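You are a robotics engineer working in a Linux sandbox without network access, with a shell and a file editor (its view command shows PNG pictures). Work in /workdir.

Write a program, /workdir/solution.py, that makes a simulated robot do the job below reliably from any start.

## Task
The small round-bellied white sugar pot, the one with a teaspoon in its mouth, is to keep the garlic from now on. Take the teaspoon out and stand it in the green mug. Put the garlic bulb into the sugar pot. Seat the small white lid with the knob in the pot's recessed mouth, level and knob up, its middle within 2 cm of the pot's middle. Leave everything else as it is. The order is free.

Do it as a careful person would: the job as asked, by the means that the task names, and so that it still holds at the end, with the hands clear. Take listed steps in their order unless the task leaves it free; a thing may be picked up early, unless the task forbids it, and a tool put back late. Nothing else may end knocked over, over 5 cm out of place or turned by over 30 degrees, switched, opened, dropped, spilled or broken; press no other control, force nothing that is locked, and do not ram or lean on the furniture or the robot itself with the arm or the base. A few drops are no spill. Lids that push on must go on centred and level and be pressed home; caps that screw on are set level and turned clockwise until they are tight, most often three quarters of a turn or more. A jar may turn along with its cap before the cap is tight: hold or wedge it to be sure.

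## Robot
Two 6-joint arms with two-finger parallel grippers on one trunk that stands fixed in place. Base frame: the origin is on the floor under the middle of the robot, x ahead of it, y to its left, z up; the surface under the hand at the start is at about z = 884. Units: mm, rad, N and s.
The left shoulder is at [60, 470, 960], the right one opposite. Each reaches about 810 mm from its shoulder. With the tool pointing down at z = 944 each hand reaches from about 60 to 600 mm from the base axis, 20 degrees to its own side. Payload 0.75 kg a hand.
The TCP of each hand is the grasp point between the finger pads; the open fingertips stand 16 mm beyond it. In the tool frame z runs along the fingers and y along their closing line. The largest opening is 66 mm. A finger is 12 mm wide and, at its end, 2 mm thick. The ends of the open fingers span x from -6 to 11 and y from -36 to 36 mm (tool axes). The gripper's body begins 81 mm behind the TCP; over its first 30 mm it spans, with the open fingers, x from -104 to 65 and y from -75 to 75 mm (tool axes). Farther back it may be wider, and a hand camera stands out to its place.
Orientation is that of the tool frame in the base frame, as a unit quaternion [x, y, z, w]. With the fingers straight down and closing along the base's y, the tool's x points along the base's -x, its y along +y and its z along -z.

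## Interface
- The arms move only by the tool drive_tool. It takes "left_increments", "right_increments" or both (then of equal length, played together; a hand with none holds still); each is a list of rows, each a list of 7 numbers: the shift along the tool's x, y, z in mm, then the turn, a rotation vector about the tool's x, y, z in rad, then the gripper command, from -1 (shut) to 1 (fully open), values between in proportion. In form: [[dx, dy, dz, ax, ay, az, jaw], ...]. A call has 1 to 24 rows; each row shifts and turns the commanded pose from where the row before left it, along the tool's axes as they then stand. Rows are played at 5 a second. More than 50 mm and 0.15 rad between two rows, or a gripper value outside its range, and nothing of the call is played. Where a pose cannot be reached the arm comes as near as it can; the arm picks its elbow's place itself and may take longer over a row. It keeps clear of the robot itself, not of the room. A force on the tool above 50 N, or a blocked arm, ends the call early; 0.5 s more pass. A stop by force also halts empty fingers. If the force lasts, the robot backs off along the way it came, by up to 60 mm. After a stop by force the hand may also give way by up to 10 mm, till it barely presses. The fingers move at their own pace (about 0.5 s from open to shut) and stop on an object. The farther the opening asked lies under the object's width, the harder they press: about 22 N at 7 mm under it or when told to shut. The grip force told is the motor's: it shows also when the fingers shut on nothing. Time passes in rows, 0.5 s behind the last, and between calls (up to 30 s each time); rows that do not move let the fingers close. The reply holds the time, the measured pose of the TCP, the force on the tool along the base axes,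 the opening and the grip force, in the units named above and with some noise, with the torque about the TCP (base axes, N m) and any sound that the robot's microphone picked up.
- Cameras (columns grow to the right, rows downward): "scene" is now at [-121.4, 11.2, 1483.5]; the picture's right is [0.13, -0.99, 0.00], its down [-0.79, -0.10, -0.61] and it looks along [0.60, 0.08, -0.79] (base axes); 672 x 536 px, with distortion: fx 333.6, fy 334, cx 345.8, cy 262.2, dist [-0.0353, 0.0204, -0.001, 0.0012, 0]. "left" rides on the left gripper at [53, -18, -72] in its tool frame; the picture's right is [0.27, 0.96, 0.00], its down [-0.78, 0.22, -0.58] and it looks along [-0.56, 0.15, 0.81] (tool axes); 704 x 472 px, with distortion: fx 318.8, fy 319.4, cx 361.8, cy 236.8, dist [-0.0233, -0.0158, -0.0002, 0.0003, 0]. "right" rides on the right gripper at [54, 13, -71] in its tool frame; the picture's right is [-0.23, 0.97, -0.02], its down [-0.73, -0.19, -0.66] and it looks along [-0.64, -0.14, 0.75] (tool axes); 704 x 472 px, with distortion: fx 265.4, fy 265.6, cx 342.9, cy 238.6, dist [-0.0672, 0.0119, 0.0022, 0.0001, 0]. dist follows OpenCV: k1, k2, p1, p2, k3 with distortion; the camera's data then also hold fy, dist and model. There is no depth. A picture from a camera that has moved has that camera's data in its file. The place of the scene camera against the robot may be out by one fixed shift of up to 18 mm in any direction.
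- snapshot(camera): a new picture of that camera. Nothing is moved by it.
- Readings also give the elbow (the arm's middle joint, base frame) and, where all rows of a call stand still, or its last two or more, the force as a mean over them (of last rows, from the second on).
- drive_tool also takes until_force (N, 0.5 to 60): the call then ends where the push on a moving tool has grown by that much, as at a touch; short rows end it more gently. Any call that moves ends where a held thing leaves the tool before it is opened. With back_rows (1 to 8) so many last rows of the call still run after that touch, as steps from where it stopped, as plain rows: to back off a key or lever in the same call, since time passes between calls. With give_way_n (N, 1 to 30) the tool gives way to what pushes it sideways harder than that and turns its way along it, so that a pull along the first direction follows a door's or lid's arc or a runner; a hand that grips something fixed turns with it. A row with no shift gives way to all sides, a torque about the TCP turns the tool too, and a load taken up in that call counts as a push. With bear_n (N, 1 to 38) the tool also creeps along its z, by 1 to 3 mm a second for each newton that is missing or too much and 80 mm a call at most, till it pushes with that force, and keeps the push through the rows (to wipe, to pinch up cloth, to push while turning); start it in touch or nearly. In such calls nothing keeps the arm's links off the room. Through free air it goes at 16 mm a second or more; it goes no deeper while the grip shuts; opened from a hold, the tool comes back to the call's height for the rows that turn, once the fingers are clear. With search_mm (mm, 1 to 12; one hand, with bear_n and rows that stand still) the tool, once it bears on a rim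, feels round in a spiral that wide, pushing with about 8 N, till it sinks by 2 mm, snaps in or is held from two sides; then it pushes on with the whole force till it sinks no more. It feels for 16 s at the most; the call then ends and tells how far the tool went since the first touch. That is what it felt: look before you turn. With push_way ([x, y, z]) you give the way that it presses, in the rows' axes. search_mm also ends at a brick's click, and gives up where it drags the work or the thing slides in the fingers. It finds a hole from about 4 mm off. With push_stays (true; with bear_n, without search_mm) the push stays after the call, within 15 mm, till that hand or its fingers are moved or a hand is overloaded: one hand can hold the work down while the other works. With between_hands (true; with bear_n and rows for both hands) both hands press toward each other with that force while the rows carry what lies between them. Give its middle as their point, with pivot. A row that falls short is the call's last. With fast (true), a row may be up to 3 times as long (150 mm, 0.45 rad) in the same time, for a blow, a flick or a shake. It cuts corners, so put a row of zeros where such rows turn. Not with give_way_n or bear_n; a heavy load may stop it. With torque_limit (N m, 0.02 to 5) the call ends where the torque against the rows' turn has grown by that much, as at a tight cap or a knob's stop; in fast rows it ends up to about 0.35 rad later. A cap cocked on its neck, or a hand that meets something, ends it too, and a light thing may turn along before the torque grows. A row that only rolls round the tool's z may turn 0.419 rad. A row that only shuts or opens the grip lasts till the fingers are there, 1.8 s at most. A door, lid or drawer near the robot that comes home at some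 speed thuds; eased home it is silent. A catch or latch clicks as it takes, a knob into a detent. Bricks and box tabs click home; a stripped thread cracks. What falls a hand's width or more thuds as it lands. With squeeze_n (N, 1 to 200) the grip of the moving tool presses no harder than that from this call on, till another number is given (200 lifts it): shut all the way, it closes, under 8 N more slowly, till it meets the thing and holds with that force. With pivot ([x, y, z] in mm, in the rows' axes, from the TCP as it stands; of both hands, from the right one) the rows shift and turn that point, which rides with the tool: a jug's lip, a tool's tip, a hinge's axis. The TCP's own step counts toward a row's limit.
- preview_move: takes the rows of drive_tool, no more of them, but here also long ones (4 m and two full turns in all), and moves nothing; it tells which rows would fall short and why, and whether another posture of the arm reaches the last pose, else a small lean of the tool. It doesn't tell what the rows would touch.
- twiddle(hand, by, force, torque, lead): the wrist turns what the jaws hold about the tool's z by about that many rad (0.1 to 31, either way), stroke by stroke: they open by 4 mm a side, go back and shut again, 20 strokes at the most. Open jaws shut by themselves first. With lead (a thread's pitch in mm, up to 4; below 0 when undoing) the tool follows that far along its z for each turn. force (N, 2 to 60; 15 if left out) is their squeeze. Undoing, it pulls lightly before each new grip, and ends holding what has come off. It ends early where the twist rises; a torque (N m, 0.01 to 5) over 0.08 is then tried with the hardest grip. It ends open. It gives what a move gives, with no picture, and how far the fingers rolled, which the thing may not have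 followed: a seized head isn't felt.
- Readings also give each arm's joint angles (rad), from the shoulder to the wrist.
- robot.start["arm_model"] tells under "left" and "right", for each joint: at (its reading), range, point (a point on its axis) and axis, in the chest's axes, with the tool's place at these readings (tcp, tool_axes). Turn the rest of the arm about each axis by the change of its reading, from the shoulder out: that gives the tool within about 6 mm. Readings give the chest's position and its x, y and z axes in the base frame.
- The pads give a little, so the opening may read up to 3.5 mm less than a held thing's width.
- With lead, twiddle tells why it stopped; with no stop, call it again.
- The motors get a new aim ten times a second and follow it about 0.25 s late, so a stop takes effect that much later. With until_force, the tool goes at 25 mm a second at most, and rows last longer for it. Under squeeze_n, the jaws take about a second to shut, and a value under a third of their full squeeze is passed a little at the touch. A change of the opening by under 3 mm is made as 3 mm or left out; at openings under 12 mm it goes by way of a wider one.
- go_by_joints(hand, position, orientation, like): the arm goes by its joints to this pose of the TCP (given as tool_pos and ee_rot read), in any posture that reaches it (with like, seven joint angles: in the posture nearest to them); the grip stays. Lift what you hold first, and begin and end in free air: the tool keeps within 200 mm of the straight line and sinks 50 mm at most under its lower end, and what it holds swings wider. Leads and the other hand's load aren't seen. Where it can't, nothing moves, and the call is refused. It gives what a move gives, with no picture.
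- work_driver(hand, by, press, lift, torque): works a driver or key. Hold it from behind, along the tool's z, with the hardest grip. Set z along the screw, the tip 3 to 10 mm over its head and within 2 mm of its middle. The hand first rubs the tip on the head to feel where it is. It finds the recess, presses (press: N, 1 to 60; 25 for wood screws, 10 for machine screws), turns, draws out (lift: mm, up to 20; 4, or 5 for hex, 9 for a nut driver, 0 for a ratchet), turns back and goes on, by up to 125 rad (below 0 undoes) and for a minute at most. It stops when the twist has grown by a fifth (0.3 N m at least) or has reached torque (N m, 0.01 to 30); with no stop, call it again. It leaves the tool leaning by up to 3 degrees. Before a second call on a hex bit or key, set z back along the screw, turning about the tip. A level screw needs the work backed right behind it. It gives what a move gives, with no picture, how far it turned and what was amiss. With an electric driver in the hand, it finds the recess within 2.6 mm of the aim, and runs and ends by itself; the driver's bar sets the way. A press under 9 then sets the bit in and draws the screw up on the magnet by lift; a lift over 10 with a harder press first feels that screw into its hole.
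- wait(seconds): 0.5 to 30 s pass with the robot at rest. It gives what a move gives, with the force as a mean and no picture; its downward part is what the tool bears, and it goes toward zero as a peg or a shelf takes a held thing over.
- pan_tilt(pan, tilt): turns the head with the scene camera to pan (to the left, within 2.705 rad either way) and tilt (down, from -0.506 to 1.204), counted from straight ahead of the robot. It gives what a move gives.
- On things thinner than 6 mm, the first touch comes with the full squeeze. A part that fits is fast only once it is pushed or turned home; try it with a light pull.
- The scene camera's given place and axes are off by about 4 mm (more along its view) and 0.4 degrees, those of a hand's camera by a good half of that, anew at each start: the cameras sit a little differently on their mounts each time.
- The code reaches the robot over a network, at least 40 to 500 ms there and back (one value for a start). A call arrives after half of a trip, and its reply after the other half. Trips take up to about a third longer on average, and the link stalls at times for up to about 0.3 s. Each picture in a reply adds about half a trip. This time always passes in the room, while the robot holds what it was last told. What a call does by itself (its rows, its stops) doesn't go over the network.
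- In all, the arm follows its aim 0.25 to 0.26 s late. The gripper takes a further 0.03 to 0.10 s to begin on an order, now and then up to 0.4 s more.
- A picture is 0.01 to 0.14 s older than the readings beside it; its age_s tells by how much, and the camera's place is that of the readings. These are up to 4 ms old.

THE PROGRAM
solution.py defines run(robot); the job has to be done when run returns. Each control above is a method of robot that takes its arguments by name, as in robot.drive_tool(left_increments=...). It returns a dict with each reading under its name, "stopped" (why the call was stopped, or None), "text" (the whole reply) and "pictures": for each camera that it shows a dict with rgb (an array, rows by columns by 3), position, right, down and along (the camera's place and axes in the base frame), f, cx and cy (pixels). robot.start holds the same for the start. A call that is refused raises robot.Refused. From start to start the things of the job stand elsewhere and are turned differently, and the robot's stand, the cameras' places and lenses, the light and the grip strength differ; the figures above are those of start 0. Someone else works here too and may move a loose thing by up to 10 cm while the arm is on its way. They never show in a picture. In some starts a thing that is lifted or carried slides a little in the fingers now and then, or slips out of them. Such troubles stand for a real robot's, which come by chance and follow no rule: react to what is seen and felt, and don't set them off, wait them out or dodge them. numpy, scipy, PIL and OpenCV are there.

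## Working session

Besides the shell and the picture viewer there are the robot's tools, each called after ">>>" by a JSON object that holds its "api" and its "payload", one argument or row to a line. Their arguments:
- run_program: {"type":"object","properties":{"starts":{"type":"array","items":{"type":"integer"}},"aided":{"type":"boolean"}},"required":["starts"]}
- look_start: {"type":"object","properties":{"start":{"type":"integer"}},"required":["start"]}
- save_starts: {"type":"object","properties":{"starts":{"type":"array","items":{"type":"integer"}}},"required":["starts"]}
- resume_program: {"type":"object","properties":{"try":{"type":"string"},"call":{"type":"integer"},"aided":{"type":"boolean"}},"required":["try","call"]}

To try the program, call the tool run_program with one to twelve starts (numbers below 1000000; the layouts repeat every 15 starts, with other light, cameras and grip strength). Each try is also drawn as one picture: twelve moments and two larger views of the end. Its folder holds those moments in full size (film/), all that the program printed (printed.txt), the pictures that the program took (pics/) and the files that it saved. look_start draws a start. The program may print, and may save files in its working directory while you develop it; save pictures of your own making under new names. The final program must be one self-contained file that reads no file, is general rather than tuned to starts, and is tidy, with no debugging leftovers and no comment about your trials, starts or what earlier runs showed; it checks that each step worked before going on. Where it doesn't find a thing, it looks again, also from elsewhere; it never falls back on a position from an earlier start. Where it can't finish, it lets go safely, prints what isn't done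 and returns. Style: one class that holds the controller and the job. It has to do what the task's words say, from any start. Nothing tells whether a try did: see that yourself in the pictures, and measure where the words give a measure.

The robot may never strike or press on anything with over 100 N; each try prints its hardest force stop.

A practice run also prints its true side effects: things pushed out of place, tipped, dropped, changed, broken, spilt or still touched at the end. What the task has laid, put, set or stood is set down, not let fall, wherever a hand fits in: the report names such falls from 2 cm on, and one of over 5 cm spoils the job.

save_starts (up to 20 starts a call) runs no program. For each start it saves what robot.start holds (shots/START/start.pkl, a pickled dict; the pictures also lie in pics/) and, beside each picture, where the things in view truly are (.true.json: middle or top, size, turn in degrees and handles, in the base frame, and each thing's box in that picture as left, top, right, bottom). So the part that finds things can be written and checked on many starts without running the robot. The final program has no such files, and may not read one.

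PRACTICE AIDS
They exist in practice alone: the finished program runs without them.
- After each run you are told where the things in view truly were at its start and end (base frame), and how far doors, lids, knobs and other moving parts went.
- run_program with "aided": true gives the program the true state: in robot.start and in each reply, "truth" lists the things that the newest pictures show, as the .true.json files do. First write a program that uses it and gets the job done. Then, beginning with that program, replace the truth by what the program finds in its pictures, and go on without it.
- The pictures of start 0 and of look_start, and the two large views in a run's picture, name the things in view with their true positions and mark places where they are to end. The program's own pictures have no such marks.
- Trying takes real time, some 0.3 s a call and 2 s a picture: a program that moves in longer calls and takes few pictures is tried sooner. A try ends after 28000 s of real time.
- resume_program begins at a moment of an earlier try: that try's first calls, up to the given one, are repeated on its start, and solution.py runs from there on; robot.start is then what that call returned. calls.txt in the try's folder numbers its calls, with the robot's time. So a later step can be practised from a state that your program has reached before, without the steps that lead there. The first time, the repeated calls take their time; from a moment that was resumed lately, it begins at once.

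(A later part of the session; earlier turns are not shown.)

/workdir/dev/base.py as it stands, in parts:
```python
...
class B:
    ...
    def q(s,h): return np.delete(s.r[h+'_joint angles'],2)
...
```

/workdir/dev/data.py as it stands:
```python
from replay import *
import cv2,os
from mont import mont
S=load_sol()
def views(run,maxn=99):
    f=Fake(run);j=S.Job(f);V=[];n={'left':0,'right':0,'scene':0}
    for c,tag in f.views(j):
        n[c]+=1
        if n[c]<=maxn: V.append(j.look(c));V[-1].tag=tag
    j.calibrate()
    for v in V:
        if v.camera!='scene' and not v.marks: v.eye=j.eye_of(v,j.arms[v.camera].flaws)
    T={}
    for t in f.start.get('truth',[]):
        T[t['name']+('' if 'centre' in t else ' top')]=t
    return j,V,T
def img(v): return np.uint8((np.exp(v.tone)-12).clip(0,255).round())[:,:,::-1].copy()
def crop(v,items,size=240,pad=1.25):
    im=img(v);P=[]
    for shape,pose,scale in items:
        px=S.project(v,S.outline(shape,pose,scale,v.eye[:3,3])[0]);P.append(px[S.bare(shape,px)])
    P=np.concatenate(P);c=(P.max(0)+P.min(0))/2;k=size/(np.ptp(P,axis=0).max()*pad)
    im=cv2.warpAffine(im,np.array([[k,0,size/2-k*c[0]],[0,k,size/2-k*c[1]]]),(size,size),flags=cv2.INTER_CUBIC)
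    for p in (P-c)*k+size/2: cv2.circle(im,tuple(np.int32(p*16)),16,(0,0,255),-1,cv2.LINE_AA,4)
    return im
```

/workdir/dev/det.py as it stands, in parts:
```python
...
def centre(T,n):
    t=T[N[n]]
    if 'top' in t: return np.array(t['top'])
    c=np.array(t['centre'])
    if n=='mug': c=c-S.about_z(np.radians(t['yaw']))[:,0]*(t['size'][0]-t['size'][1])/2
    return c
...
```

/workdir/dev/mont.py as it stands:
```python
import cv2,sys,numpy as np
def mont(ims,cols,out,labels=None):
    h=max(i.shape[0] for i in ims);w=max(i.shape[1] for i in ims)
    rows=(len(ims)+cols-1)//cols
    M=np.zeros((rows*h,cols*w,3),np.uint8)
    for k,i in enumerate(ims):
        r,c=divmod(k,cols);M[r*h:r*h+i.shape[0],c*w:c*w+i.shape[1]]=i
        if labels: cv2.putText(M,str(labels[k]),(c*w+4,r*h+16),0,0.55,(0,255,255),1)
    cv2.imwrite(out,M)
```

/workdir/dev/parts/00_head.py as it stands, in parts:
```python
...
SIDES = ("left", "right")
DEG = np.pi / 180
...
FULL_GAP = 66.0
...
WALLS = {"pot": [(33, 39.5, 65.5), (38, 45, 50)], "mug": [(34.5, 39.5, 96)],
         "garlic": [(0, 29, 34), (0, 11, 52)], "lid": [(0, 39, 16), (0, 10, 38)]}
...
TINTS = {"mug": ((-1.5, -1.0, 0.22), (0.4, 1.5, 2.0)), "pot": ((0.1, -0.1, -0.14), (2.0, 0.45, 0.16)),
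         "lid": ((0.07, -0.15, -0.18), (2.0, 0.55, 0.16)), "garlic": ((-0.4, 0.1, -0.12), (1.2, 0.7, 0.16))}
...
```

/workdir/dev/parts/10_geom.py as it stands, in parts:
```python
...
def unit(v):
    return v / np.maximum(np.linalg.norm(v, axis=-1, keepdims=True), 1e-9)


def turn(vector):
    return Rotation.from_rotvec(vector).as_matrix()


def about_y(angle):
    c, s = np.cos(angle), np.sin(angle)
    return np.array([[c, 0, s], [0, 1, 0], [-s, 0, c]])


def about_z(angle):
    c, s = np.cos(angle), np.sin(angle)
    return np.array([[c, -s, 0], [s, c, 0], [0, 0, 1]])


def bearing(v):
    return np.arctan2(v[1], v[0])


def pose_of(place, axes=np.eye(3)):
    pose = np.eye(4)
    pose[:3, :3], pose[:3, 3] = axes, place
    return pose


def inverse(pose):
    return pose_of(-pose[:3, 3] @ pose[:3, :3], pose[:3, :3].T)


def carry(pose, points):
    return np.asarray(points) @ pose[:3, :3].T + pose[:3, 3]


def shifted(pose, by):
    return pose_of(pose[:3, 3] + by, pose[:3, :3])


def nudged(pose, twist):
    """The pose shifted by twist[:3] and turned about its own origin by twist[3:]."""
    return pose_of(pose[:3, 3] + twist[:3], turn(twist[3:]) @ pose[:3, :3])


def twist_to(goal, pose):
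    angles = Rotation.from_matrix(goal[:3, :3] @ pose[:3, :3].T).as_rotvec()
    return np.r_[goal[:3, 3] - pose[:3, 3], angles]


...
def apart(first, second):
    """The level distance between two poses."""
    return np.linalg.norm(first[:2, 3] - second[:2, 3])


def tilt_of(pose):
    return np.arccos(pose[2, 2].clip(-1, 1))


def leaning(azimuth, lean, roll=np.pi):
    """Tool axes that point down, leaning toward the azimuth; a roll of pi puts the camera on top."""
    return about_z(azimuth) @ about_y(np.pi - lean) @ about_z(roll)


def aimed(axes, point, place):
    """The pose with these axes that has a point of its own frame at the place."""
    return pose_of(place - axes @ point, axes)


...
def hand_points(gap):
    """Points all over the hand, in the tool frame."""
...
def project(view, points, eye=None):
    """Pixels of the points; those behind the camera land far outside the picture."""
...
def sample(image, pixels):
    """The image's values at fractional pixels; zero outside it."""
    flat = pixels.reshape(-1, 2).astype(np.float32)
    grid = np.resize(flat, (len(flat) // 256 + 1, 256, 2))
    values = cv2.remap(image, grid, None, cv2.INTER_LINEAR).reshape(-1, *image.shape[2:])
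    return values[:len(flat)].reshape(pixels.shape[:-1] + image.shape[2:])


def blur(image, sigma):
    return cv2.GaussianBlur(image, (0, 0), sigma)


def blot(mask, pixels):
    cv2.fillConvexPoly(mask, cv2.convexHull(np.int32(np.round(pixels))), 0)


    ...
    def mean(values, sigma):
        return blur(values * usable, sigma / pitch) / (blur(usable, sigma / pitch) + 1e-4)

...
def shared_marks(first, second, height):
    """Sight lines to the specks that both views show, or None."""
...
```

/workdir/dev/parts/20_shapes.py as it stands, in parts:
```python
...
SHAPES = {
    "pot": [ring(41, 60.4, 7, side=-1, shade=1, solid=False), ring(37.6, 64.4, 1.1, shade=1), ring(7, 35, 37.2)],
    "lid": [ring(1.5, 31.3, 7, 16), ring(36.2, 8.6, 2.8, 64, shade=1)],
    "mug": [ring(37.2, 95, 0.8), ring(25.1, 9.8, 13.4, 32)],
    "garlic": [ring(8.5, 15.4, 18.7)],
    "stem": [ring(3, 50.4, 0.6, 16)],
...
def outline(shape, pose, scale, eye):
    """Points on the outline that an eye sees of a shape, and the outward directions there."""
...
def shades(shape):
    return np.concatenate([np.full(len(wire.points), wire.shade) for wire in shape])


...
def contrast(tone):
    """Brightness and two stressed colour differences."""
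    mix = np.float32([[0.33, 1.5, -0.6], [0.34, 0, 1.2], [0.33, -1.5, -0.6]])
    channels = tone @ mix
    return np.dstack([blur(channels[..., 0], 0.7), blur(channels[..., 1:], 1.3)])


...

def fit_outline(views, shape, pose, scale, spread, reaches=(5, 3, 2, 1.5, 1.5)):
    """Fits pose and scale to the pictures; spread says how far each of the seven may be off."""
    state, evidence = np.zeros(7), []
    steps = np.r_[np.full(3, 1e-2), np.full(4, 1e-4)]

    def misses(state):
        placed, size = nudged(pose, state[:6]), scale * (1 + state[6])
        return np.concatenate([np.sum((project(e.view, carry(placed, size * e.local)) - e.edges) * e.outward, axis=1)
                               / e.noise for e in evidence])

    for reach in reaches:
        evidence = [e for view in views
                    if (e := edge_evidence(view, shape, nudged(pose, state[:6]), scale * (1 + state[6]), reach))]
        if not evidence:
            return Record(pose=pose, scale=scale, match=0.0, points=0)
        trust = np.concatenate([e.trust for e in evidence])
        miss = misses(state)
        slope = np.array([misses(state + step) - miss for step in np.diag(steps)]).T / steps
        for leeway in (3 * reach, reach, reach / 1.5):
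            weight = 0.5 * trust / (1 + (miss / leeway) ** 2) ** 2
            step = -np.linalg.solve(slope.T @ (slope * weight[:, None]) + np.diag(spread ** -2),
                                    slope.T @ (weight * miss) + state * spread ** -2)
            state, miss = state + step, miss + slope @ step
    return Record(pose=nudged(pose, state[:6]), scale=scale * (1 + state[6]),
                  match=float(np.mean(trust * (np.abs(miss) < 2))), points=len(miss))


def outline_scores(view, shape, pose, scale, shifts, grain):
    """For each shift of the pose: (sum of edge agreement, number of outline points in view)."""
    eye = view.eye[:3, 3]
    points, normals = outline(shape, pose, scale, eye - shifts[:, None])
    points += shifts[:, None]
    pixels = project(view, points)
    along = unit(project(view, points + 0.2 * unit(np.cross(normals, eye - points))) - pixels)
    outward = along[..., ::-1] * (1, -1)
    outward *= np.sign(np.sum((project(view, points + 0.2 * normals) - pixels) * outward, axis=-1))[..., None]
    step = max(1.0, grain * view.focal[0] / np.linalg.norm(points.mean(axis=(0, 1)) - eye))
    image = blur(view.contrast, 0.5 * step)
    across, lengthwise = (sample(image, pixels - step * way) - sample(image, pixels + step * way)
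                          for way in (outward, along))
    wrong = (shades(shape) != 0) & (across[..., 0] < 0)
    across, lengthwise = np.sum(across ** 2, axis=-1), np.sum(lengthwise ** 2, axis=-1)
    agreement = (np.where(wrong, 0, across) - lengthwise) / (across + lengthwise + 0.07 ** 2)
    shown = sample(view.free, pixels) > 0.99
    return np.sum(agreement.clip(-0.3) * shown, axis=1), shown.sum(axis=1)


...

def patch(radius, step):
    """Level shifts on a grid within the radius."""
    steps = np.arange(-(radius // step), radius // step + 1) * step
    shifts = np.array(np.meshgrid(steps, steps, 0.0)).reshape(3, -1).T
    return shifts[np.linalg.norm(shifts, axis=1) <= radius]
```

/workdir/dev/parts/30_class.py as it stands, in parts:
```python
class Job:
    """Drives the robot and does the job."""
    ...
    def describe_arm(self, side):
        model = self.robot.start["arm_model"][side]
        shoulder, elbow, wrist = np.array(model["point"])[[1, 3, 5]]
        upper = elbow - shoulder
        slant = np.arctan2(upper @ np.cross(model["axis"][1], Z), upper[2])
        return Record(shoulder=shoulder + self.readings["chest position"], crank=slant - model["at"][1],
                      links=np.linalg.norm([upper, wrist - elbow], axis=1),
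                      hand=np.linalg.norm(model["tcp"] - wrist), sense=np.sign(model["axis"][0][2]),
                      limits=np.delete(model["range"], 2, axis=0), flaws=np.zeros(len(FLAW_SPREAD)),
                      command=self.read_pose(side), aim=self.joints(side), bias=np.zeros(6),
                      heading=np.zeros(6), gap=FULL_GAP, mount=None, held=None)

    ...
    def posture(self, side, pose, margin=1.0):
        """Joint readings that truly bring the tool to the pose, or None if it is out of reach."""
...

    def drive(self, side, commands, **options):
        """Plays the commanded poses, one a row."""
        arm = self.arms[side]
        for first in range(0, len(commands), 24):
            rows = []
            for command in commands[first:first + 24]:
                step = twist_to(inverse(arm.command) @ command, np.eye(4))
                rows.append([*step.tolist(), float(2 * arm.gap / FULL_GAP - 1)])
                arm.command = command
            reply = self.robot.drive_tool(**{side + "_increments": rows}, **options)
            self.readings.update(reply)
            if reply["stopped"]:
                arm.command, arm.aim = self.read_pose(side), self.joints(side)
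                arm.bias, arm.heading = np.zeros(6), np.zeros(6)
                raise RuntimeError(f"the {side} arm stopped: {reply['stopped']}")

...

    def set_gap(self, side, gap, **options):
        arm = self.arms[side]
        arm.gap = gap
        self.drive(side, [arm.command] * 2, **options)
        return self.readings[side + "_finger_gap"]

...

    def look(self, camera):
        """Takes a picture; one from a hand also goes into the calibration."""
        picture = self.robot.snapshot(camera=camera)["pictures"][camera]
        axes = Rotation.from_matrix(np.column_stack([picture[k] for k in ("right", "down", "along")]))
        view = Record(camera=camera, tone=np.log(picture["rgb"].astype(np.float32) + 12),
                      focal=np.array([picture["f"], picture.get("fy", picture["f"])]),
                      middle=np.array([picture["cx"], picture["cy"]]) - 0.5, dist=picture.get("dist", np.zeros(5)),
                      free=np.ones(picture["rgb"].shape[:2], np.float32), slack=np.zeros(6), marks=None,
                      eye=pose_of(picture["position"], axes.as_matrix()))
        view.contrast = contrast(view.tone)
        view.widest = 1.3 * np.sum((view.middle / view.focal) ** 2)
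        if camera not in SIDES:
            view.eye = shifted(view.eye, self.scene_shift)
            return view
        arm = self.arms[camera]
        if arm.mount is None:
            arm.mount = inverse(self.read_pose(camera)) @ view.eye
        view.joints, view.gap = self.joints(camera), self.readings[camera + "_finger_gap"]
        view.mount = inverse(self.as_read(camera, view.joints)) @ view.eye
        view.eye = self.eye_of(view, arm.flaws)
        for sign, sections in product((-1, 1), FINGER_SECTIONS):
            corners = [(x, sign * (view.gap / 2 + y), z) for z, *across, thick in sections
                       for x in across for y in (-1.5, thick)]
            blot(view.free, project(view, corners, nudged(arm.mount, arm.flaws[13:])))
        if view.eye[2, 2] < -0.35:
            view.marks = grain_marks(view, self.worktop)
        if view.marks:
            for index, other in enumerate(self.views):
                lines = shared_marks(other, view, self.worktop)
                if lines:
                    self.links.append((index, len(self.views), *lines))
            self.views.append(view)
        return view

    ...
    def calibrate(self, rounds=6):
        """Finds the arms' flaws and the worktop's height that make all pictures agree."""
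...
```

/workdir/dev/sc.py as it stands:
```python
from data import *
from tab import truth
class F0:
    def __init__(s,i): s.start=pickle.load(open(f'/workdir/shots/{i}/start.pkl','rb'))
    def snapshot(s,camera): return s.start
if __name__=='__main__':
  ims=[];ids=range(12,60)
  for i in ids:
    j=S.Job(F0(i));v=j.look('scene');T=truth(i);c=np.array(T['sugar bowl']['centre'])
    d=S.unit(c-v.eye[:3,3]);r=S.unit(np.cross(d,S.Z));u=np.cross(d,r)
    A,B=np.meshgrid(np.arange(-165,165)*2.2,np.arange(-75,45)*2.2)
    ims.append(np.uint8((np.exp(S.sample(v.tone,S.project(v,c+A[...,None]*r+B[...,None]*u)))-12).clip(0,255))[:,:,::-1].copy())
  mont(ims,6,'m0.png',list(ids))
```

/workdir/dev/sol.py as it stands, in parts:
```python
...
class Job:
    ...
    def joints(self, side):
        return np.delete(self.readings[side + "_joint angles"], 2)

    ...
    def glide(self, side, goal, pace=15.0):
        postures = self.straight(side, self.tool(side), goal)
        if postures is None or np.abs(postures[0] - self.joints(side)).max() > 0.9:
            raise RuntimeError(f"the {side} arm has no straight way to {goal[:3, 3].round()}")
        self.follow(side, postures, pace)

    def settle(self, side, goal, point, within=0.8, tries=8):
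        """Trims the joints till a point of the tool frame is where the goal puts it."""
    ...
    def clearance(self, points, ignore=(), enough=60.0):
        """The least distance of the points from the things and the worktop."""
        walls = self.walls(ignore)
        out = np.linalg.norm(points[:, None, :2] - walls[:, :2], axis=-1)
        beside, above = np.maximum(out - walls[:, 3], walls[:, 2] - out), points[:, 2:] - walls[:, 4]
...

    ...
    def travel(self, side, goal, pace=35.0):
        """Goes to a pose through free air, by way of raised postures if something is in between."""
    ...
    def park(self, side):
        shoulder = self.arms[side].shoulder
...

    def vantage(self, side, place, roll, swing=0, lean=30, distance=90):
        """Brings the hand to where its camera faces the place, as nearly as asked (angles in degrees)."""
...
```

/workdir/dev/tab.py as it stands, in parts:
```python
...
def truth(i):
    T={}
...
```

```bash
cd /workdir/dev; python - <<'E'
p='parts/20_shapes.py';s=open(p).read()
a=s.index('def outline_scores');b=s.index('def patch')
s=s[:a]+'''def agreement(view, shape, pose, scale, shifts=np.zeros((1, 3)), grain=1.5):
    """For each shift of the pose: how well edges of that grain (mm) follow the outline, up to 1."""
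    if len(shifts) > 1500:
        return np.concatenate([agreement(view, shape, pose, scale, half, grain) for half in np.array_split(shifts, 2)])
    eye = view.eye[:3, 3]
    points, normals = outline(shape, pose, scale, eye - shifts[:, None])
    points += shifts[:, None]
    pixels = project(view, points)
    along = unit(project(view, points + 0.2 * unit(np.cross(normals, eye - points))) - pixels)
    outward = along[..., ::-1] * (1, -1)
    outward *= np.sign(np.sum((project(view, points + 0.2 * normals) - pixels) * outward, axis=-1))[..., None]
    step = round(np.clip(grain * view.focal[0] / np.linalg.norm(points.mean(axis=(0, 1)) - eye), 1, 12), 1)
    if step not in view.blurs:
        view.blurs = {step: blur(view.contrast, 0.5 * step)}
    across, lengthwise = (sample(view.blurs[step], pixels - step * way) - sample(view.blurs[step], pixels + step * way)
                          for way in (outward, along))
    wrong = (shades(shape) != 0) & (across[..., 0] < 0)
    across, lengthwise = np.sum(across ** 2, axis=-1), np.sum(lengthwise ** 2, axis=-1)
    follows = (np.where(wrong, 0, across) - lengthwise) / (across + lengthwise + 0.07 ** 2)
    shown = np.minimum(sample(view.free, pixels - step * outward), sample(view.free, pixels + step * outward)) > 0.99
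    return np.sum(follows.clip(-0.3) * shown, axis=1) / (0.75 * shown.sum(axis=1) + 0.25 * shown.shape[1])


def tints(view, shape, pose, shifts):
    """For each shift: how much brighter, warmer and greener the body is than its surroundings."""
    wire = shape[-1]
    coarse = Record(**{**vars(wire), "points": wire.points[::4], "runs": wire.runs[::4]})
    pixels = project(view, outline([coarse], pose, 1.0, view.eye[:3, 3] - shifts[:, None])[0] + shifts[:, None])
    middle = pixels.mean(axis=1, keepdims=True)
    colours = []
    for size in (0.7, 1.4):
        spots = middle + (pixels - middle) * size
        hidden = np.repeat(sample(view.free, spots)[..., None] < 0.99, 3, axis=-1)
        colours.append(np.ma.median(np.ma.array(sample(view.contrast, spots), mask=hidden), axis=1))
    return (colours[0] - colours[1]).filled(-9)


'''+s[b:]
s=s.replace('return Record(pose=pose, scale=scale, match=0.0, points=0)','return pose, scale')
s=s.replace('''    return Record(pose=nudged(pose, state[:6]), scale=scale * (1 + state[6]),
                  match=float(np.mean(trust * (np.abs(miss) < 2))), points=len(miss))''','''    return nudged(pose, state[:6]), scale * (1 + state[6])''')
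s=s.replace('''def fit_outline(''','''def doubt(level, height=0.1, tilt=0.005, spin=0.005, size=1e-4):
    """How far a fit may stray: in place (mm), in angle (degrees) and in size (as a share)."""
    return np.array([level, level, height, tilt * DEG, tilt * DEG, spin * DEG, size])


def fit_outline(''')
open(p,'w').write(s)
p='parts/30_class.py';s=open(p).read()
s=s.replace("slack=np.zeros(6), marks=None,\n","slack=np.zeros(6), marks=None, blurs={},\n")
s=s.replace('''        if view.marks:
            for index, other in enumerate(self.views):
                lines = shared_marks(other, view, self.worktop)
                if lines:
                    self.links.append((index, len(self.views), *lines))
            self.views.append(view)
''','''        for index, other in enumerate(self.views):
            lines = view.marks and other.marks and shared_marks(other, view, self.worktop)
            if lines:
                self.links.append((index, len(self.views), *lines))
        self.views.append(view)
''')
s=s.replace('''    def look(self, camera):
        """Takes a picture; one from a hand also goes into the calibration."""''','''    def look(self, camera, learn=False):
        """Takes a picture; with learn, it also goes into the calibration."""''')
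s=s.replace('''        if view.eye[2, 2] < -0.35:''','''        if not learn:
            return view
        if view.eye[2, 2] < -0.35:''')
s=s.replace(", mount=None, held=None)",", mount=None)")
s=s.replace('''    def drive(self, side, commands, **options):
        """Plays the commanded poses, one a row."""
        arm = self.arms[side]
        for first in range(0, len(commands), 24):
            rows = []
            for command in commands[first:first + 24]:
                step = twist_to(inverse(arm.command) @ command, np.eye(4))
                rows.append([*step.tolist(), float(2 * arm.gap / FULL_GAP - 1)])
                arm.command = command
            reply = self.robot.drive_tool(**{side + "_increments": rows}, **options)
''','''    def drive(self, side, commands, gaps=None):
        """Plays the commanded poses, one a row, and the finger gaps with them."""
        arm, rows = self.arms[side], []
        for command, gap in zip(commands, [arm.gap] * len(commands) if gaps is None else gaps):
            rows.append([*twist_to(inverse(arm.command) @ command, np.eye(4)).tolist(), float(2 * gap / FULL_GAP - 1)])
            arm.command, arm.gap = command, gap
        for first in range(0, len(rows), 24):
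            reply = self.robot.drive_tool(**{side + "_increments": rows[first:first + 24]})
''')
s=s.replace('''    def set_gap(self, side, gap, **options):
        arm = self.arms[side]
        arm.gap = gap
        self.drive(side, [arm.command] * 2, **options)
''','''    def set_gap(self, side, gap):
        """Eases the fingers to the gap, and tells where they stop."""
        arm = self.arms[side]
        gaps = [*np.linspace(arm.gap, gap, int(abs(gap - arm.gap) / 10) + 2)[1:], gap, gap]
        self.drive(side, [arm.command] * len(gaps), gaps)
''')
open(p,'w').write(s)
E
cat > parts/50_see.py <<'E'

    # ------------------------------------------------------------ finding things

    def search(self, name, view, pose, shifts):
        """Among the shifted poses, the one at which the view best shows a standing thing: (pose, agreement)."""
        view = Record(**{**vars(view), "free": view.free.copy()})
        for other, thing in self.things.items():
            if other in WALLS and other != name and not thing.holder:
                gaps = np.linalg.norm((pose[:3, 3] + shifts - thing.pose[:3, 3])[:, :2], axis=1)
                shifts = shifts[gaps > WALLS[name][0][1] + WALLS[other][0][1] - 15]
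                if carry(inverse(view.eye), thing.pose[:3, 3])[2] > 60:
                    blot(view.free, project(view, outline(SHAPES[other], thing.pose, 1.05, view.eye[:3, 3])[0]))
        if len(shifts) and (view.camera == "scene" or name in ("garlic", "mug")):
            tint = tints(view, SHAPES[name], pose, shifts)
            shifts = shifts[((tint > TINTS[name][0]) & (tint < TINTS[name][1])).all(axis=1)]
        if not len(shifts):
            return pose, 0.0
        scores = agreement(view, SHAPES[name], pose, 1.0, shifts, 3.2)
        return shifted(pose, shifts[scores.argmax()]), scores.max()

    def overview(self, names, pan=0.0):
        """Looks for standing things with the scene camera, the arms out of the way."""
        for side in SIDES:
            self.park(side)
        self.readings.update(self.robot.pan_tilt(pan=pan, tilt=0.8))
        view = self.look("scene")
        zone = np.array(np.meshgrid(np.arange(200, 740, 4.0), np.arange(-480, 480, 4.0), 0)).reshape(3, -1).T
        for name in names:
            pose, score = self.search(name, view, pose_of(self.worktop * Z), zone)
            print("scene", name, pose[:3, 3], score)  # DEV
            if score > 0.25:
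                self.things[name] = Record(pose=pose, scale=1.0, views=[], holder=None, hold=None)
        return view

    def measure(self, name, view, radius=125):
        """Refines a standing thing's place by a hand's view, following it if it was moved. False if not seen."""
        thing, shape = self.things[name], SHAPES[name]
        thing.pose[2, 3] = self.worktop
        pose = fit_outline([view], shape, thing.pose, thing.scale, doubt(5))[0]
        score = agreement(view, shape, pose, thing.scale)[0]
        if radius and (score < 0.5 or not thing.views or apart(pose, thing.pose) > 3):
            found = self.search(name, view, thing.pose, patch(radius, 4))[0]
            found = fit_outline([view], shape, found, thing.scale, doubt(5))[0]
            pose, score = max((pose, score), (found, agreement(view, shape, found, thing.scale)[0]), key=lambda p: p[1])
        print("  measure", name, view.camera, pose[:3, 3], pose[:2, 3] - thing.pose[:2, 3], round(score, 2))  # DEV
        if score < 0.4:
            return False
        if apart(pose, thing.pose) > 3:
            thing.pose, thing.views = pose, []
        thing.views = thing.views[-5:] + [view]
        size = 0.02 if len(thing.views) > 1 else 1e-4
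        thing.pose, thing.scale = fit_outline(thing.views, shape, thing.pose, thing.scale, doubt(3, size=size))
        return True

    def find_mug_handle(self):
        """Turns the mug's x axis toward its handle: the green that shows beside its body."""
        mug = self.things["mug"]
        angles = np.arange(0, 360, 6) * DEG
        loop = np.array([(52, 0, 79), (62, 0, 76), (70, 0, 66), (71, 0, 52), (66, 0, 38), (55, 0, 29)])
        scores = np.zeros(len(angles))
        for view in mug.views:
            free = view.free.copy()
            blot(free, project(view, outline(SHAPES["mug"], mug.pose, mug.scale, view.eye[:3, 3])[0]))
            pixels = project(view, carry(mug.pose, [loop @ about_z(angle).T for angle in angles]))
            green = sample(view.contrast[..., 2].copy(), pixels) - np.median(view.contrast[..., 2])
            scores += np.mean((green - 0.2).clip(-0.2, 0.2) * (sample(free, pixels) > 0.99), axis=1)
        mug.pose = mug.pose @ pose_of(0 * Z, about_z(angles[scores.argmax()]))

    def find_stem(self):
        """The tip of the garlic's stem, which leans off its middle."""
        garlic = self.things["garlic"]
        shifts = np.concatenate([patch(9, 0.8) + rise * Z for rise in (-1, 0.5, 2)])
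        scores = np.mean([agreement(v, SHAPES["stem"], garlic.pose, garlic.scale, shifts, 1.0) for v in garlic.views], 0)
        pose = fit_outline(garlic.views, SHAPES["stem"], shifted(garlic.pose, shifts[scores.argmax()]), garlic.scale,
                           doubt(1.5, 0.7), (1.5, 1.2, 1))[0]
        print("  stem", pose[:3, 3] - garlic.pose[:3, 3], scores.max(), len(garlic.views))  # DEV
        return carry(pose, 51 * garlic.scale * Z)

    def find_spoon_on_pot(self):
        """The spoon as it lies across the pot's rim. False if it is not there."""
        pot, shape = self.things["pot"], SHAPES["spoon"]
        shifts, found = patch(9, 3), []
        for angle in np.arange(0, 360, 4) * DEG:
            pose = pose_of(carry(pot.pose, 62.5 * pot.scale * Z), about_z(angle))
            scores = np.mean([agreement(view, shape, pose, pot.scale, shifts, 2.0) for view in pot.views[-3:]], axis=0)
            found.append((scores.max(), shifted(pose, shifts[scores.argmax()])))
        pose = fit_outline(pot.views, shape, max(found, key=lambda f: f[0])[1], pot.scale, doubt(3, 1, 1.5, 4),
                           (3, 2, 1.5, 1.5))[0]
        score = np.mean([agreement(view, shape, pose, pot.scale, grain=1.0) for view in pot.views[-2:]])
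        print("  spoon", pose[:3, 3] - pot.pose[:3, 3], bearing(pose[:, 0]) / DEG, tilt_of(pose) / DEG, score)  # DEV
        if score > 0.35:
            self.things["spoon"] = Record(pose=pose, scale=pot.scale, views=[], holder=None, hold=None)
        return score > 0.35

    def survey(self):
        """Finds the worktop and the things, and calibrates both arms while looking them over."""
        for side, sign in zip(SIDES, (1, -1)):
            for y in (200, 280):
                self.travel(side, pose_of((310, sign * y, self.cruise), leaning(0, 3 * DEG, 0)))
                self.look(side, learn=True)
        self.calibrate()
        print("worktop", self.worktop, len(self.links))  # DEV
        self.overview(TINTS)
        seen = []
        for side, tour in TOURS.items():
            for name, roll, swing in tour:
                self.vantage(side, carry(self.things[name].pose, 0.7 * WALLS[name][0][2] * Z), roll, swing)
                seen.append((name, self.look(side, learn=True)))
            self.park(side)
            self.calibrate()
        print("worktop", self.worktop, len(self.links))  # DEV
        for name, view in seen:
            self.measure(name, view)
        self.find_mug_handle()
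        self.find_spoon_on_pot()
E
cat >> parts/00_head.py <<'E'

# The first look round: what each hand faces, with which roll and swing (degrees).
TOURS = {"left": [("garlic", -60, -15), ("mug", -150, -20), ("pot", -165, -20), ("pot", -70, 0), ("mug", 0, 15),
                  ("pot", 70, 0), ("garlic", 100, 10), ("mug", 160, 25), ("garlic", 170, 25)],
         "right": [("lid", 60, 15), ("lid", 160, 20), ("pot", 165, 20), ("pot", 70, 0), ("lid", 0, -15),
                   ("pot", -70, 0), ("pot", -165, -20), ("lid", -170, -25)]}
E
cat > ik1.py <<'E'
from sc import *
from det import centre
j=S.Job(F0(3));T=truth(3);D=S.DEG
for side in S.SIDES:
  for i in (0,3):
    T=truth(i);c=centre(T,'pot');c[2]=T['sugar bowl']['foot_top_z'][1]+40
    print(side,i)
    for lean in (25,35,45,55):
        print(lean,[None if (q:=j.posture(side,S.pose_of(c,S.leaning(j.outward(side,c)+sw*D,lean*D)))) is None else tuple((q[3:]/D).astype(int).tolist()) for sw in (-30,-20,-10,0,10,20,30)])
E
python ik1.py
```

```text
left 0
25 [(15, 63, 140), (11, 59, 152), (5, 57, 166), None, (-5, 57, -166), (-11, 59, -152), (-15, 63, -140)]
35 [(26, 51, 130), (19, 45, 144), (10, 41, 161), None, (-10, 41, -161), (-19, 45, -144), (-26, 51, -130)]
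45 [(42, 41, 115), (35, 33, 129), (21, 26, 151), None, (-21, 26, -151), (-35, 33, -129), (-42, 41, -115)]
55 [(64, 36, 94), (63, 25, 102), (53, 14, 119), None, (-53, 14, -119), (-63, 25, -102), (-64, 36, -94)]
left 3
25 [None, None, None, None, None, None, None]
35 [None, None, None, None, None, None, None]
45 [None, None, (11, 53, 164), None, (-11, 53, -164), None, None]
55 [(40, 51, 127), (33, 41, 138), (19, 33, 155), None, (-19, 33, -155), (-33, 41, -138), (-40, 51, -127)]
right 0
25 [(-14, 69, -142), (-10, 65, -154), (-5, 63, -166), None, (5, 63, 166), (10, 65, 154), (14, 69, 142)]
35 [(-24, 55, -134), (-18, 50, -147), (-9, 46, -163), None, (9, 46, 163), (18, 50, 147), (24, 55, 134)]
45 [(-38, 44, -121), (-31, 36, -134), (-18, 30, -154), None, (18, 30, 154), (31, 36, 134), (38, 44, 121)]
55 [(-58, 38, -101), (-55, 26, -110), (-42, 16, -130), None, (42, 16, 130), (55, 26, 110), (58, 38, 101)]
right 3
25 [(-14, 73, -143), (-10, 69, -155), (-5, 67, -167), None, (5, 67, 167), (10, 69, 155), (14, 73, 143)]
35 [(-23, 59, -135), (-17, 53, -148), (-9, 50, -163), None, (9, 50, 163), (17, 53, 148), (23, 59, 135)]
45 [(-36, 48, -124), (-28, 40, -137), (-16, 34, -156), None, (16, 34, 156), (28, 40, 137), (36, 48, 124)]
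55 [(-55, 40, -106), (-49, 29, -117), (-34, 20, -138), None, (34, 20, 138), (49, 29, 117), (55, 40, 106)]
```

```bash
cd /workdir/dev; cat > parts/60_job.py <<'E'

    # ------------------------------------------------------------ choosing grips

    def grips(self, name, side):
        """Ways to grip the thing where it lies, as (cost, tool pose)."""
        thing = self.things[name]
        if name == "spoon":
            place = carry(thing.pose, thing.scale * np.array([-57, 0, 1.3]))
            return [(abs(lean - 35), aimed(leaning(bearing(thing.pose[:, 0]), lean * DEG, np.pi + roll * DEG), (3, 0, 8), place))
                    for lean in range(20, 51, 5) for roll in (0,)] + \
                   [(abs(lean - 35) + abs(cant), aimed(turn(cant * DEG * thing.pose[:3, 0]) @ leaning(bearing(thing.pose[:, 0]), lean * DEG), (3, 0, 8), place))
                    for lean in range(20, 51, 5) for cant in (-10, -5, 5, 10)]
        if name == "lid":
            place, point = carry(thing.pose, 31 * thing.scale * Z), (3, 0, 9)
        else:
            place, point = thing.stem - 3.5 * Z, (3, 0, 10)
        return [(abs(lean - 30) + abs(swing) / 5, aimed(leaning(self.outward(side, place) + swing * DEG, lean * DEG), point, place))
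                for lean in range(25, 61, 5) for swing in range(-48, 49, 12)]

    def settings(self, name, side):
        """Poses in which the thing may be let go, as (cost, pose)."""
        if name == "spoon":
            mug = self.things["mug"]
            found = []
            for swing, tilt in product(range(-70, 71, 10), range(-15, 16, 5)):
                axes = about_z(self.outward(side, mug.pose[:3, 3]) + swing * DEG + np.pi) @ about_y((90 - tilt) * DEG)
                found.append((abs(swing) / 5 + abs(tilt - 10), aimed(axes, (24, 0, 8), carry(mug.pose, (9 + 45) * Z))))
            return found
        pot = self.things["pot"]
        if name == "lid":
            return [(0, pose_of(carry(pot.pose, 61 * pot.scale * Z), about_z(yaw * DEG))) for yaw in range(0, 360, 6)]
        return [(2 * rise, pose_of(carry(pot.pose, (8 + rise) * Z), about_z(yaw * DEG)))
                for yaw in range(0, 360, 6) for rise in (0, 3, 6, 10)]

    def workable(self, side, pose, *ways):
        """The posture at the pose, if the arm can also go from there along each of the ways."""
        posture = self.posture(side, pose)
        for way in ways if posture is not None else ():
            other = self.posture(side, shifted(pose, way), 0.7)
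            if other is None or np.abs(other - posture).max() > 0.7:
                return None
        return posture

    def choose_setting(self, name, side, hold, start):
        options = []
        for cost, pose in self.settings(name, side):
            tool = pose @ inverse(hold)
            posture = self.workable(side, tool, RISE[name] * Z)
            if posture is not None and self.clearance(carry(tool, hand_points(LOOSE[name])), [name]) > 3:
                options.append((cost + 4 * np.abs(posture - start)[3:].sum(), pose))
        return min(options, key=lambda option: option[0], default=None)

    def choose_grip(self, name, side):
        thing, options = self.things[name], []
        for cost, pose in sorted(self.grips(name, side), key=lambda option: option[0]):
            if options and cost > options[0][0]:
                break
            posture = self.workable(side, pose, -65 * pose[:3, 2], 25 * Z)
            if posture is None or self.clearance(carry(pose, hand_points(66)), [name]) < 3:
                continue
            setting = self.choose_setting(name, side, inverse(pose) @ thing.pose, posture)
            if setting:
                options = sorted(options + [(cost + setting[0], pose)], key=lambda option: option[0])
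        if not options:
            raise RuntimeError(f"no grip reaches the {name}")
        return options[0][1]

    def refind(self, name, view):
        self.measure("pot" if name == "spoon" else name, view)
        if name == "spoon":
            self.find_spoon_on_pot()
        if name == "garlic":
            self.things[name].stem = self.find_stem()

    def transfer(self, name, side):
        other = SIDES[side == "left"]
        if name == "garlic":
            self.things[name].stem = self.find_stem()
        pose = self.choose_grip(name, side)
        self.travel(side, shifted(pose, -65 * pose[:3, 2]))
        view = self.look(side, learn=True)
        self.calibrate(2)
        self.refind(name, view)
        pose = self.choose_grip(name, side)
        self.glide(side, shifted(pose, -20 * pose[:3, 2]))
        self.refind(name, self.look(side))
        pose = self.choose_grip(name, side)
        self.glide(side, shifted(pose, 4 * Z), 8)
        print("near", twist_to(self.tool(side), pose))
        print("settle", self.settle(side, pose, (3, 0, 9)), twist_to(self.tool(side), pose), "lean", 180 - tilt_of(pose) / DEG)
        self.look(side)
        print("gap", self.set_gap(side, 0), self.readings[side + "_gripper_force"])
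        thing = self.things[name]
        thing.holder, thing.hold = side, inverse(self.tool(side)) @ thing.pose
        self.look(side)
        self.glide(side, shifted(pose, 25 * Z), 8)
        self.look(side)
        print("gap", self.readings[side + "_finger_gap"])
        goal = self.choose_setting(name, side, thing.hold, self.joints(side))[1] @ inverse(thing.hold)
        self.travel(side, shifted(goal, RISE[name] * Z), 20)
        print("settle", self.settle(side, shifted(goal, RISE[name] * Z), thing.hold[:3, 3], 1.5), "lean", 180 - tilt_of(goal) / DEG)
        self.look(side)
        self.vantage(other, carry(goal, thing.hold[:3, 3]) + RISE[name] * 0.7 * Z, 0, 0, 42, 130)
        self.look(other)
        self.glide(side, shifted(goal, 8 * Z), 10)
        print("near", twist_to(self.tool(side), goal))
        self.settle(side, shifted(goal, 8 * Z), thing.hold[:3, 3])
        self.look(other)
        print("settle", self.settle(side, goal, thing.hold[:3, 3]), twist_to(self.tool(side), goal))
        self.look(other)
        print("gap", self.readings[side + "_finger_gap"])
        self.set_gap(side, LOOSE[name])
        thing.holder, thing.pose = None, self.tool(side) @ thing.hold
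        self.look(other)
        self.glide(side, shifted(self.tool(side), -60 * goal[:3, 2] + 15 * Z), 10)
        self.set_gap(side, FULL_GAP)
        self.look(side)
        if name == "garlic":
            del self.things[name]
        self.park(other)

    def work(self):
        self.survey()
        for name, side in (("spoon", "left"), ("garlic", "left"), ("lid", "right")):
            try:
                print("==", name, self.readings["t"])
                self.park(SIDES[side == "left"])
                self.transfer(name, side)
            except RuntimeError as trouble:
                print(trouble)
        self.park("right")


RISE = {"spoon": 105, "garlic": 72, "lid": 25}
LOOSE = {"spoon": 30, "garlic": 22, "lid": 34}


def run(robot):
    Job(robot).work()
E
cat > tail.py <<'E'


import pickle, time, traceback
np.set_printoptions(precision=2, suppress=True, linewidth=170)
_run = run
class Spy:
    def __init__(s, robot):
        s.robot = robot; s.start = robot.start; s.Refused = robot.Refused; s.log = [('start', {}, s.slim(robot.start))]
    def slim(s, r):
        return {**r, 'pictures': {c: {k: v for k, v in p.items() if k != 'rgb'} for c, p in r.get('pictures', {}).items()}}
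    def __getattr__(s, name):
        def call(**kw):
            r = getattr(s.robot, name)(**kw); s.log.append((name, kw, s.slim(r)))
            if name == 'snapshot': print('[%d %s]' % (len(s.log) - 1, kw['camera']), end=' ')
            return r
        return call
def run(robot):
    import io, contextlib
    spy = Spy(robot); out = io.StringIO(); t = time.process_time()
    try:
        with contextlib.redirect_stdout(out): _run(spy)
    except Exception: out.write(traceback.format_exc()); print(traceback.format_exc()[-600:])
    open('out.txt', 'w').write(out.getvalue()); pickle.dump(spy.log, open('log.pkl', 'wb')); print('cpu', round(time.process_time() - t))
E
cat > build.sh <<'E'
#!/bin/bash
cd /workdir/dev
if [ "$1" = final ]; then cat parts/*.py | grep -v '# DEV' > ../solution.py; else cat parts/*.py $1 tail.py > ../solution.py; fi
python -m py_compile ../solution.py && wc -l ../solution.py
E
chmod +x build.sh; ./build.sh
cat > plan_t.py <<'E'
from sc import *
from det import centre
import time
for i in range(15):
    j=S.Job(F0(i));T=truth(i);z=j.worktop=T['sugar bowl']['foot_top_z'][0];D=S.DEG
    for n in S.WALLS:
        c=centre(T,n);c[2]=z;j.things[n]=S.Record(pose=S.pose_of(c,S.about_z(T['mug'].get('yaw',0)*D)),scale=1,holder=None,stem=c+[-5,3,51])
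    j.things['spoon']=S.Record(pose=S.pose_of(j.things['pot'].pose[:3,3]+[0,0,62.5],S.about_z(T['teaspoon']['yaw']*D)),scale=1,holder=None)
    o=[];t=time.time()
    for n,side in (("spoon", "left"), ("garlic", "left"), ("lid", "right")):
        try:
            g=j.choose_grip(n,side);h=S.inverse(g)@j.things[n].pose;c,p=j.choose_setting(n,side,h,j.posture(side,g));p2=p@S.inverse(h)
            o.append(f"{n} {180-S.tilt_of(g)/D:.0f}>{180-S.tilt_of(p2)/D:.0f} z{p[2,3]-z:.0f} q6 {j.posture(side,g)[5]/D:.0f}>{j.posture(side,p2)[5]/D:.0f} cl {j.clearance(S.carry(g,S.hand_points(66)),[n]):.0f}")
        except RuntimeError as e: o.append(str(e))
        del j.things[n]
    print(i,' | '.join(o),round(time.time()-t,1))
E
python plan_t.py
```

```text
1019 ../solution.py
0 spoon 35>45 z76 q6 134>-0 cl 17 | garlic 30>30 z11 q6 -152>-152 cl 40 | lid 30>30 z61 q6 -151>-153 cl 22 0.9
1 spoon 35>45 z76 q6 149>0 cl 17 | garlic 30>30 z11 q6 -157>-155 cl 40 | lid 30>30 z61 q6 -160>-161 cl 22 0.7
2 spoon 35>60 z79 q6 112>-16 cl 15 | garlic 40>40 z18 q6 -154>-154 cl 39 | lid 30>30 z61 q6 158>159 cl 22 0.9
3 spoon 35>45 z76 q6 143>0 cl 17 | garlic 45>45 z18 q6 144>151 cl 6 | lid 30>30 z61 q6 -156>-155 cl 22 0.8
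4 spoon 35>45 z76 q6 118>-0 cl 17 | garlic 30>30 z11 q6 -154>-156 cl 40 | lid 30>30 z61 q6 -151>-152 cl 22 0.8
5 spoon 40>40 z76 q6 100>0 cl 5 | garlic 25>25 z11 q6 159>159 cl 40 | lid 35>35 z61 q6 -153>-153 cl 22 1.2
6 spoon 30>50 z76 q6 129>-0 cl 6 | garlic 30>30 z11 q6 -152>-152 cl 40 | lid 30>30 z61 q6 -151>-151 cl 22 0.6
7 spoon 35>45 z76 q6 113>-0 cl 17 | garlic 25>25 z11 q6 -158>-158 cl 40 | lid 30>30 z61 q6 157>157 cl 22 1.1
8 spoon 35>45 z76 q6 131>-0 cl 17 | garlic 25>25 z11 q6 -160>-158 cl 40 | lid 30>30 z61 q6 -153>-150 cl 22 0.9
9 spoon 35>45 z76 q6 123>-0 cl 17 | garlic 30>30 z11 q6 -157>-159 cl 35 | lid 30>30 z61 q6 -157>-158 cl 22 0.6
10 spoon 35>45 z76 q6 115>0 cl 17 | garlic 25>25 z11 q6 -159>-155 cl 40 | lid 30>30 z61 q6 -159>-157 cl 22 1.2
11 spoon 35>45 z76 q6 115>0 cl 17 | garlic 30>30 z11 q6 -157>-158 cl 34 | lid 30>30 z61 q6 -153>-155 cl 22 0.7
12 spoon 35>45 z76 q6 140>0 cl 14 | garlic 35>35 z14 q6 -153>-152 cl 40 | lid 35>35 z61 q6 -157>-163 cl 22 0.8
13 spoon 35>45 z76 q6 129>0 cl 17 | garlic 30>30 z11 q6 -157>-156 cl 40 | lid 30>30 z61 q6 -151>-153 cl 22 0.6
14 spoon 35>50 z77 q6 116>0 cl 17 | garlic 30>30 z11 q6 -138>-156 cl 40 | lid 30>30 z61 q6 156>155 cl 22 0.6
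```

>>> {"api": "run_program", "payload": {
  "starts": [4],
  "aided": true
}}

```text
start 4: the program ran to its end; ended at 225 s after 137 calls; force stops 0; side effects: none; picture: runs/008_start4/film.png
truly, at the start (base frame, mm): teaspoon middle [386.0, -27.0, 978.0], turned -92.0 degrees; mug top [497.0, 162.0, 915.0], turned -82.0 degrees; garlic bulb middle [333.0, 193.0, 933.0], turned 104.0 degrees; sugar bowl middle [386.0, -27.0, 940.0], turned -92.0 degrees; sugar bowl lid middle [338.0, -301.0, 926.0], turned -76.0 degrees; mug middle [499.0, 144.0, 955.0], turned -82.0 degrees; dial middle [579.0, -251.0, 955.0], turned to 0.0 degrees (shut 0.0, open 355.0); kitchen timer middle [579.0, -251.0, 925.0], turned -67.0 degrees; right hot plate heat dial middle [635.0, 226.0, 951.0], turned to 210.0 degrees (shut 210.0, open 0.0)
truly, at the end (base frame, mm): teaspoon middle [503.0, 156.0, 972.0], turned 142.0 degrees; mug top [497.0, 162.0, 915.0], turned -82.0 degrees; garlic bulb middle [325.0, 202.0, 933.0], turned 109.0 degrees; sugar bowl middle [386.0, -27.0, 940.0], turned -92.0 degrees; sugar bowl lid middle [385.0, -28.0, 984.0], turned -47.0 degrees; kitchen scale tare button middle [523.0, -515.0, 932.0], slid to -0.0 (shut 0.0, open 2.0); left hot plate heat dial middle [643.0, 456.0, 951.0], turned to 210.0 degrees (shut 210.0, open 0.0); dial middle [579.0, -251.0, 955.0], turned to 0.0 degrees (shut 0.0, open 355.0); hot plate plug middle [639.0, 719.0, 1088.0], turned -2.0 degrees; kitchen scale middle [633.0, -432.0, 936.0], turned -81.0 degrees; kitchen timer middle [579.0, -251.0, 925.0], turned -67.0 degrees; mug middle [499.0, 144.0, 955.0], turned -82.0 degrees
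truly, parts that move: dial turns from 0 (shut) to 355 (open) degrees: 0 at the start, 0 to 0 on the way, 0 at the end; right hot plate heat dial turns from 210 (shut) to 0 (open) degrees: 210 at the start, 210 to 210 on the way, 210 at the end; left hot plate heat dial turns from 210 (shut) to 0 (open) degrees: 210 at the start, 210 to 210 on the way, 210 at the end; kitchen scale tare button slides from 0 (shut) to 2 (open) mm: -0 at the start, -0 to -0 on the way, -0 at the end; left unit top drawer slides from 0 (shut) to 380 (open) mm: 0 at the start, 0 to 0 on the way, 0 at the end; left unit second drawer slides from 0 (shut) to 380 (open) mm: 26.6 at the start, 26.6 to 26.6 on the way, 26.6 at the end
cpu 16
```

```bash
cd /workdir; cat runs/008_start4/out.txt; ls runs/008_start4/pics | grep png | tr '\n' ' '; cat > dev/pm.py <<'E'
import sys,glob,cv2
sys.path.insert(0,'/workdir/dev')
from mont import mont
d=glob.glob(f'/workdir/runs/{sys.argv[1]}*')[0];cols=int(sys.argv[2]);F=sorted(f for f in glob.glob(d+'/pics/*.png') if '/000_' not in f)
import pickle
L=pickle.load(open(d+'/log.pkl','rb'));idx=[k for k,l in enumerate(L) if l[0]=='snapshot']
M=dict(zip(idx,F));want=[]
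for a in sys.argv[3:]:
    if '-' in a: lo,hi=map(int,a.split('-'));want+=[k for k in idx if lo<=k<=hi]
    else: want.append(int(a))
w=min(704,1800//cols)
mont([cv2.resize(i:=cv2.imread(M[k]),(w,w*i.shape[0]//i.shape[1]),interpolation=cv2.INTER_AREA) for k in want],cols,'/workdir/dev/m0.png',want)
E
```

```text
[2 left] [4 left] [6 right] [8 right] worktop 914.8747829975323 5
[12 scene] scene mug [492.   176.   914.87] 0.6921323776245117
scene pot [380.   -16.   914.87] 0.5814105139838325
scene lid [ 332.   -296.    914.87] 0.7918532371520997
scene garlic [332.   208.   914.87] 0.6741304397583008
[14 left] [16 left] [18 left] [20 left] [22 left] [24 left] [26 left] [28 left] [30 left] [34 right] [36 right] [38 right] [40 right] [42 right] [44 right] [46 right] [48 right] worktop 908.0890889467631 159
  measure garlic left [336.6  189.73 908.09] [  4.6  -18.27] 0.73
  measure mug left [494.57 179.15 908.08] [2.57 3.15] 0.15
  measure pot left [388.51 -29.74 908.11] [  8.51 -13.74] 0.68
  measure pot left [388.48 -29.84 908.11] [-0.01 -0.1 ] 0.65
  measure mug left [500.13 158.39 908.12] [  8.13 -17.61] 0.7
  measure pot left [388.48 -29.97 908.1 ] [ 0.04 -0.15] 0.69
  measure garlic left [336.9  188.97 908.09] [ 0.34 -0.83] 0.7
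  measure mug left [500.13 158.15 908.11] [ 0.   -0.26] 0.84
  measure garlic left [337.21 189.54 908.09] [0.43 0.41] 0.7
  measure lid right [ 339.61 -302.85  908.08] [ 7.61 -6.85] 0.79
  measure lid right [ 339.5 -302.9  908.1] [-0.13 -0.06] 0.84
  measure pot right [388.47 -29.87 908.08] [ 0.01 -0.01] 0.72
  measure pot right [388.37 -29.92 908.09] [-0.1  -0.06] 0.67
  measure lid right [ 339.57 -302.78  908.08] [0.02 0.13] 0.83
  measure pot right [388.4  -29.72 908.07] [-0.03  0.14] 0.59
  measure pot right [388.46 -29.82 908.08] [0.02 0.03] 0.72
  measure lid right [ 339.6  -302.91  908.1 ] [ 0.06 -0.05] 0.83
  spoon [-0.17  0.02 62.69] -92.69538909881635 0.9804137815834058 0.6271112763815085
== spoon 88.4
[52 left]   measure pot left [388.34 -29.53 908.  ] [-0.1   0.33] 0.67
  spoon [-0.26 -0.07 63.15] -92.67926237879257 1.3326346090309873 0.678959556716813
[54 left]   measure pot left [388.22 -29.43 908.  ] [-0.09  0.28] 0.68
  spoon [-0.22 -0.15 63.24] -92.71981999209845 1.5431554228524775 0.6339208294337604
near [ 0.21 -0.27  2.83 -0.    0.   -0.  ]
settle 0.5938714772055256 [ 0.12 -0.59 -0.09  0.    0.    0.  ] lean 35.00000000000003
[59 left] gap 8.4 26.9
[61 left] [63 left] gap 8.4
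settle 1.0969665905708803 lean 45.17585038756164
[67 left] [69 right] near [-0.3   0.5   8.04  0.    0.    0.  ]
[71 right] settle 0.67552753330595 [-0.18 -0.58 -0.   -0.   -0.   -0.  ]
[74 right] gap 8.4
[76 right] [79 left] == garlic 140.2
  stem [ 3.39 -3.29  0.43] 0.6382827162742615 3
[83 left]   measure garlic left [336.51 189.9  907.96] [-0.45  0.5 ] 0.69
  stem [ 3.84 -3.6   0.2 ] 0.6969367414712906 4
[85 left]   measure garlic left [336.29 190.06 907.96] [-0.37  0.55] 0.66
  stem [ 4.08 -3.93 -0.6 ] 0.7247029483318329 5
near [-2.26  0.6   1.18  0.01  0.01 -0.  ]
settle 1.1862159013008808 [ 0.17  1.12 -0.    0.01  0.    0.  ] lean 30.0
[95 left] the left arm stopped: stopped in row 9 (left hand): the held thing left the tool; the commanded pose is now the measured one
== lid 162.2
[100 right]   measure lid right [ 339.3  -302.72  907.97] [-0.26  0.15] 0.86
[102 right]   measure lid right [ 339.36 -302.53  907.97] [0.04 0.14] 0.86
near [-0.58  0.4   3.27 -0.    0.01  0.01]
settle 0.5573632813004448 [ 0.37 -0.03  0.46 -0.01 -0.01  0.01] lean 30.0
[112 right] gap 18.6 24.8
[114 right] [116 right] gap 18.6
settle 0.620748704386787 lean 29.729926768038922
[122 right] [124 left] near [ 0.35  0.5   9.85 -0.   -0.01 -0.  ]
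[127 left] settle 0.5544380346031176 [-0.45 -0.53  0.07  0.   -0.01 -0.01]
[130 left] gap 18.6
[132 left] [135 right] 000_left.png 000_right.png 000_scene.png 002_left.png 004_left.png 007_right.png 009_right.png 014_scene.png 016_left.png 019_left.png 021_left.png 024_left.png 026_left.png 029_left.png 031_left.png 034_left.png 036_left.png 041_right.png 044_right.png 046_right.png 049_right.png 051_right.png 054_right.png 056_right.png 059_right.png 065_left.png 067_left.png 073_left.png 076_left.png 078_left.png 083_left.png 086_right.png 088_right.png 091_right.png 094_right.png 097_left.png 102_left.png 105_left.png 116_left.png 122_right.png 125_right.png 135_right.png 138_right.png 140_right.png 147_right.png 149_left.png 152_left.png 155_left.png 158_left.png 161_right.png 
```

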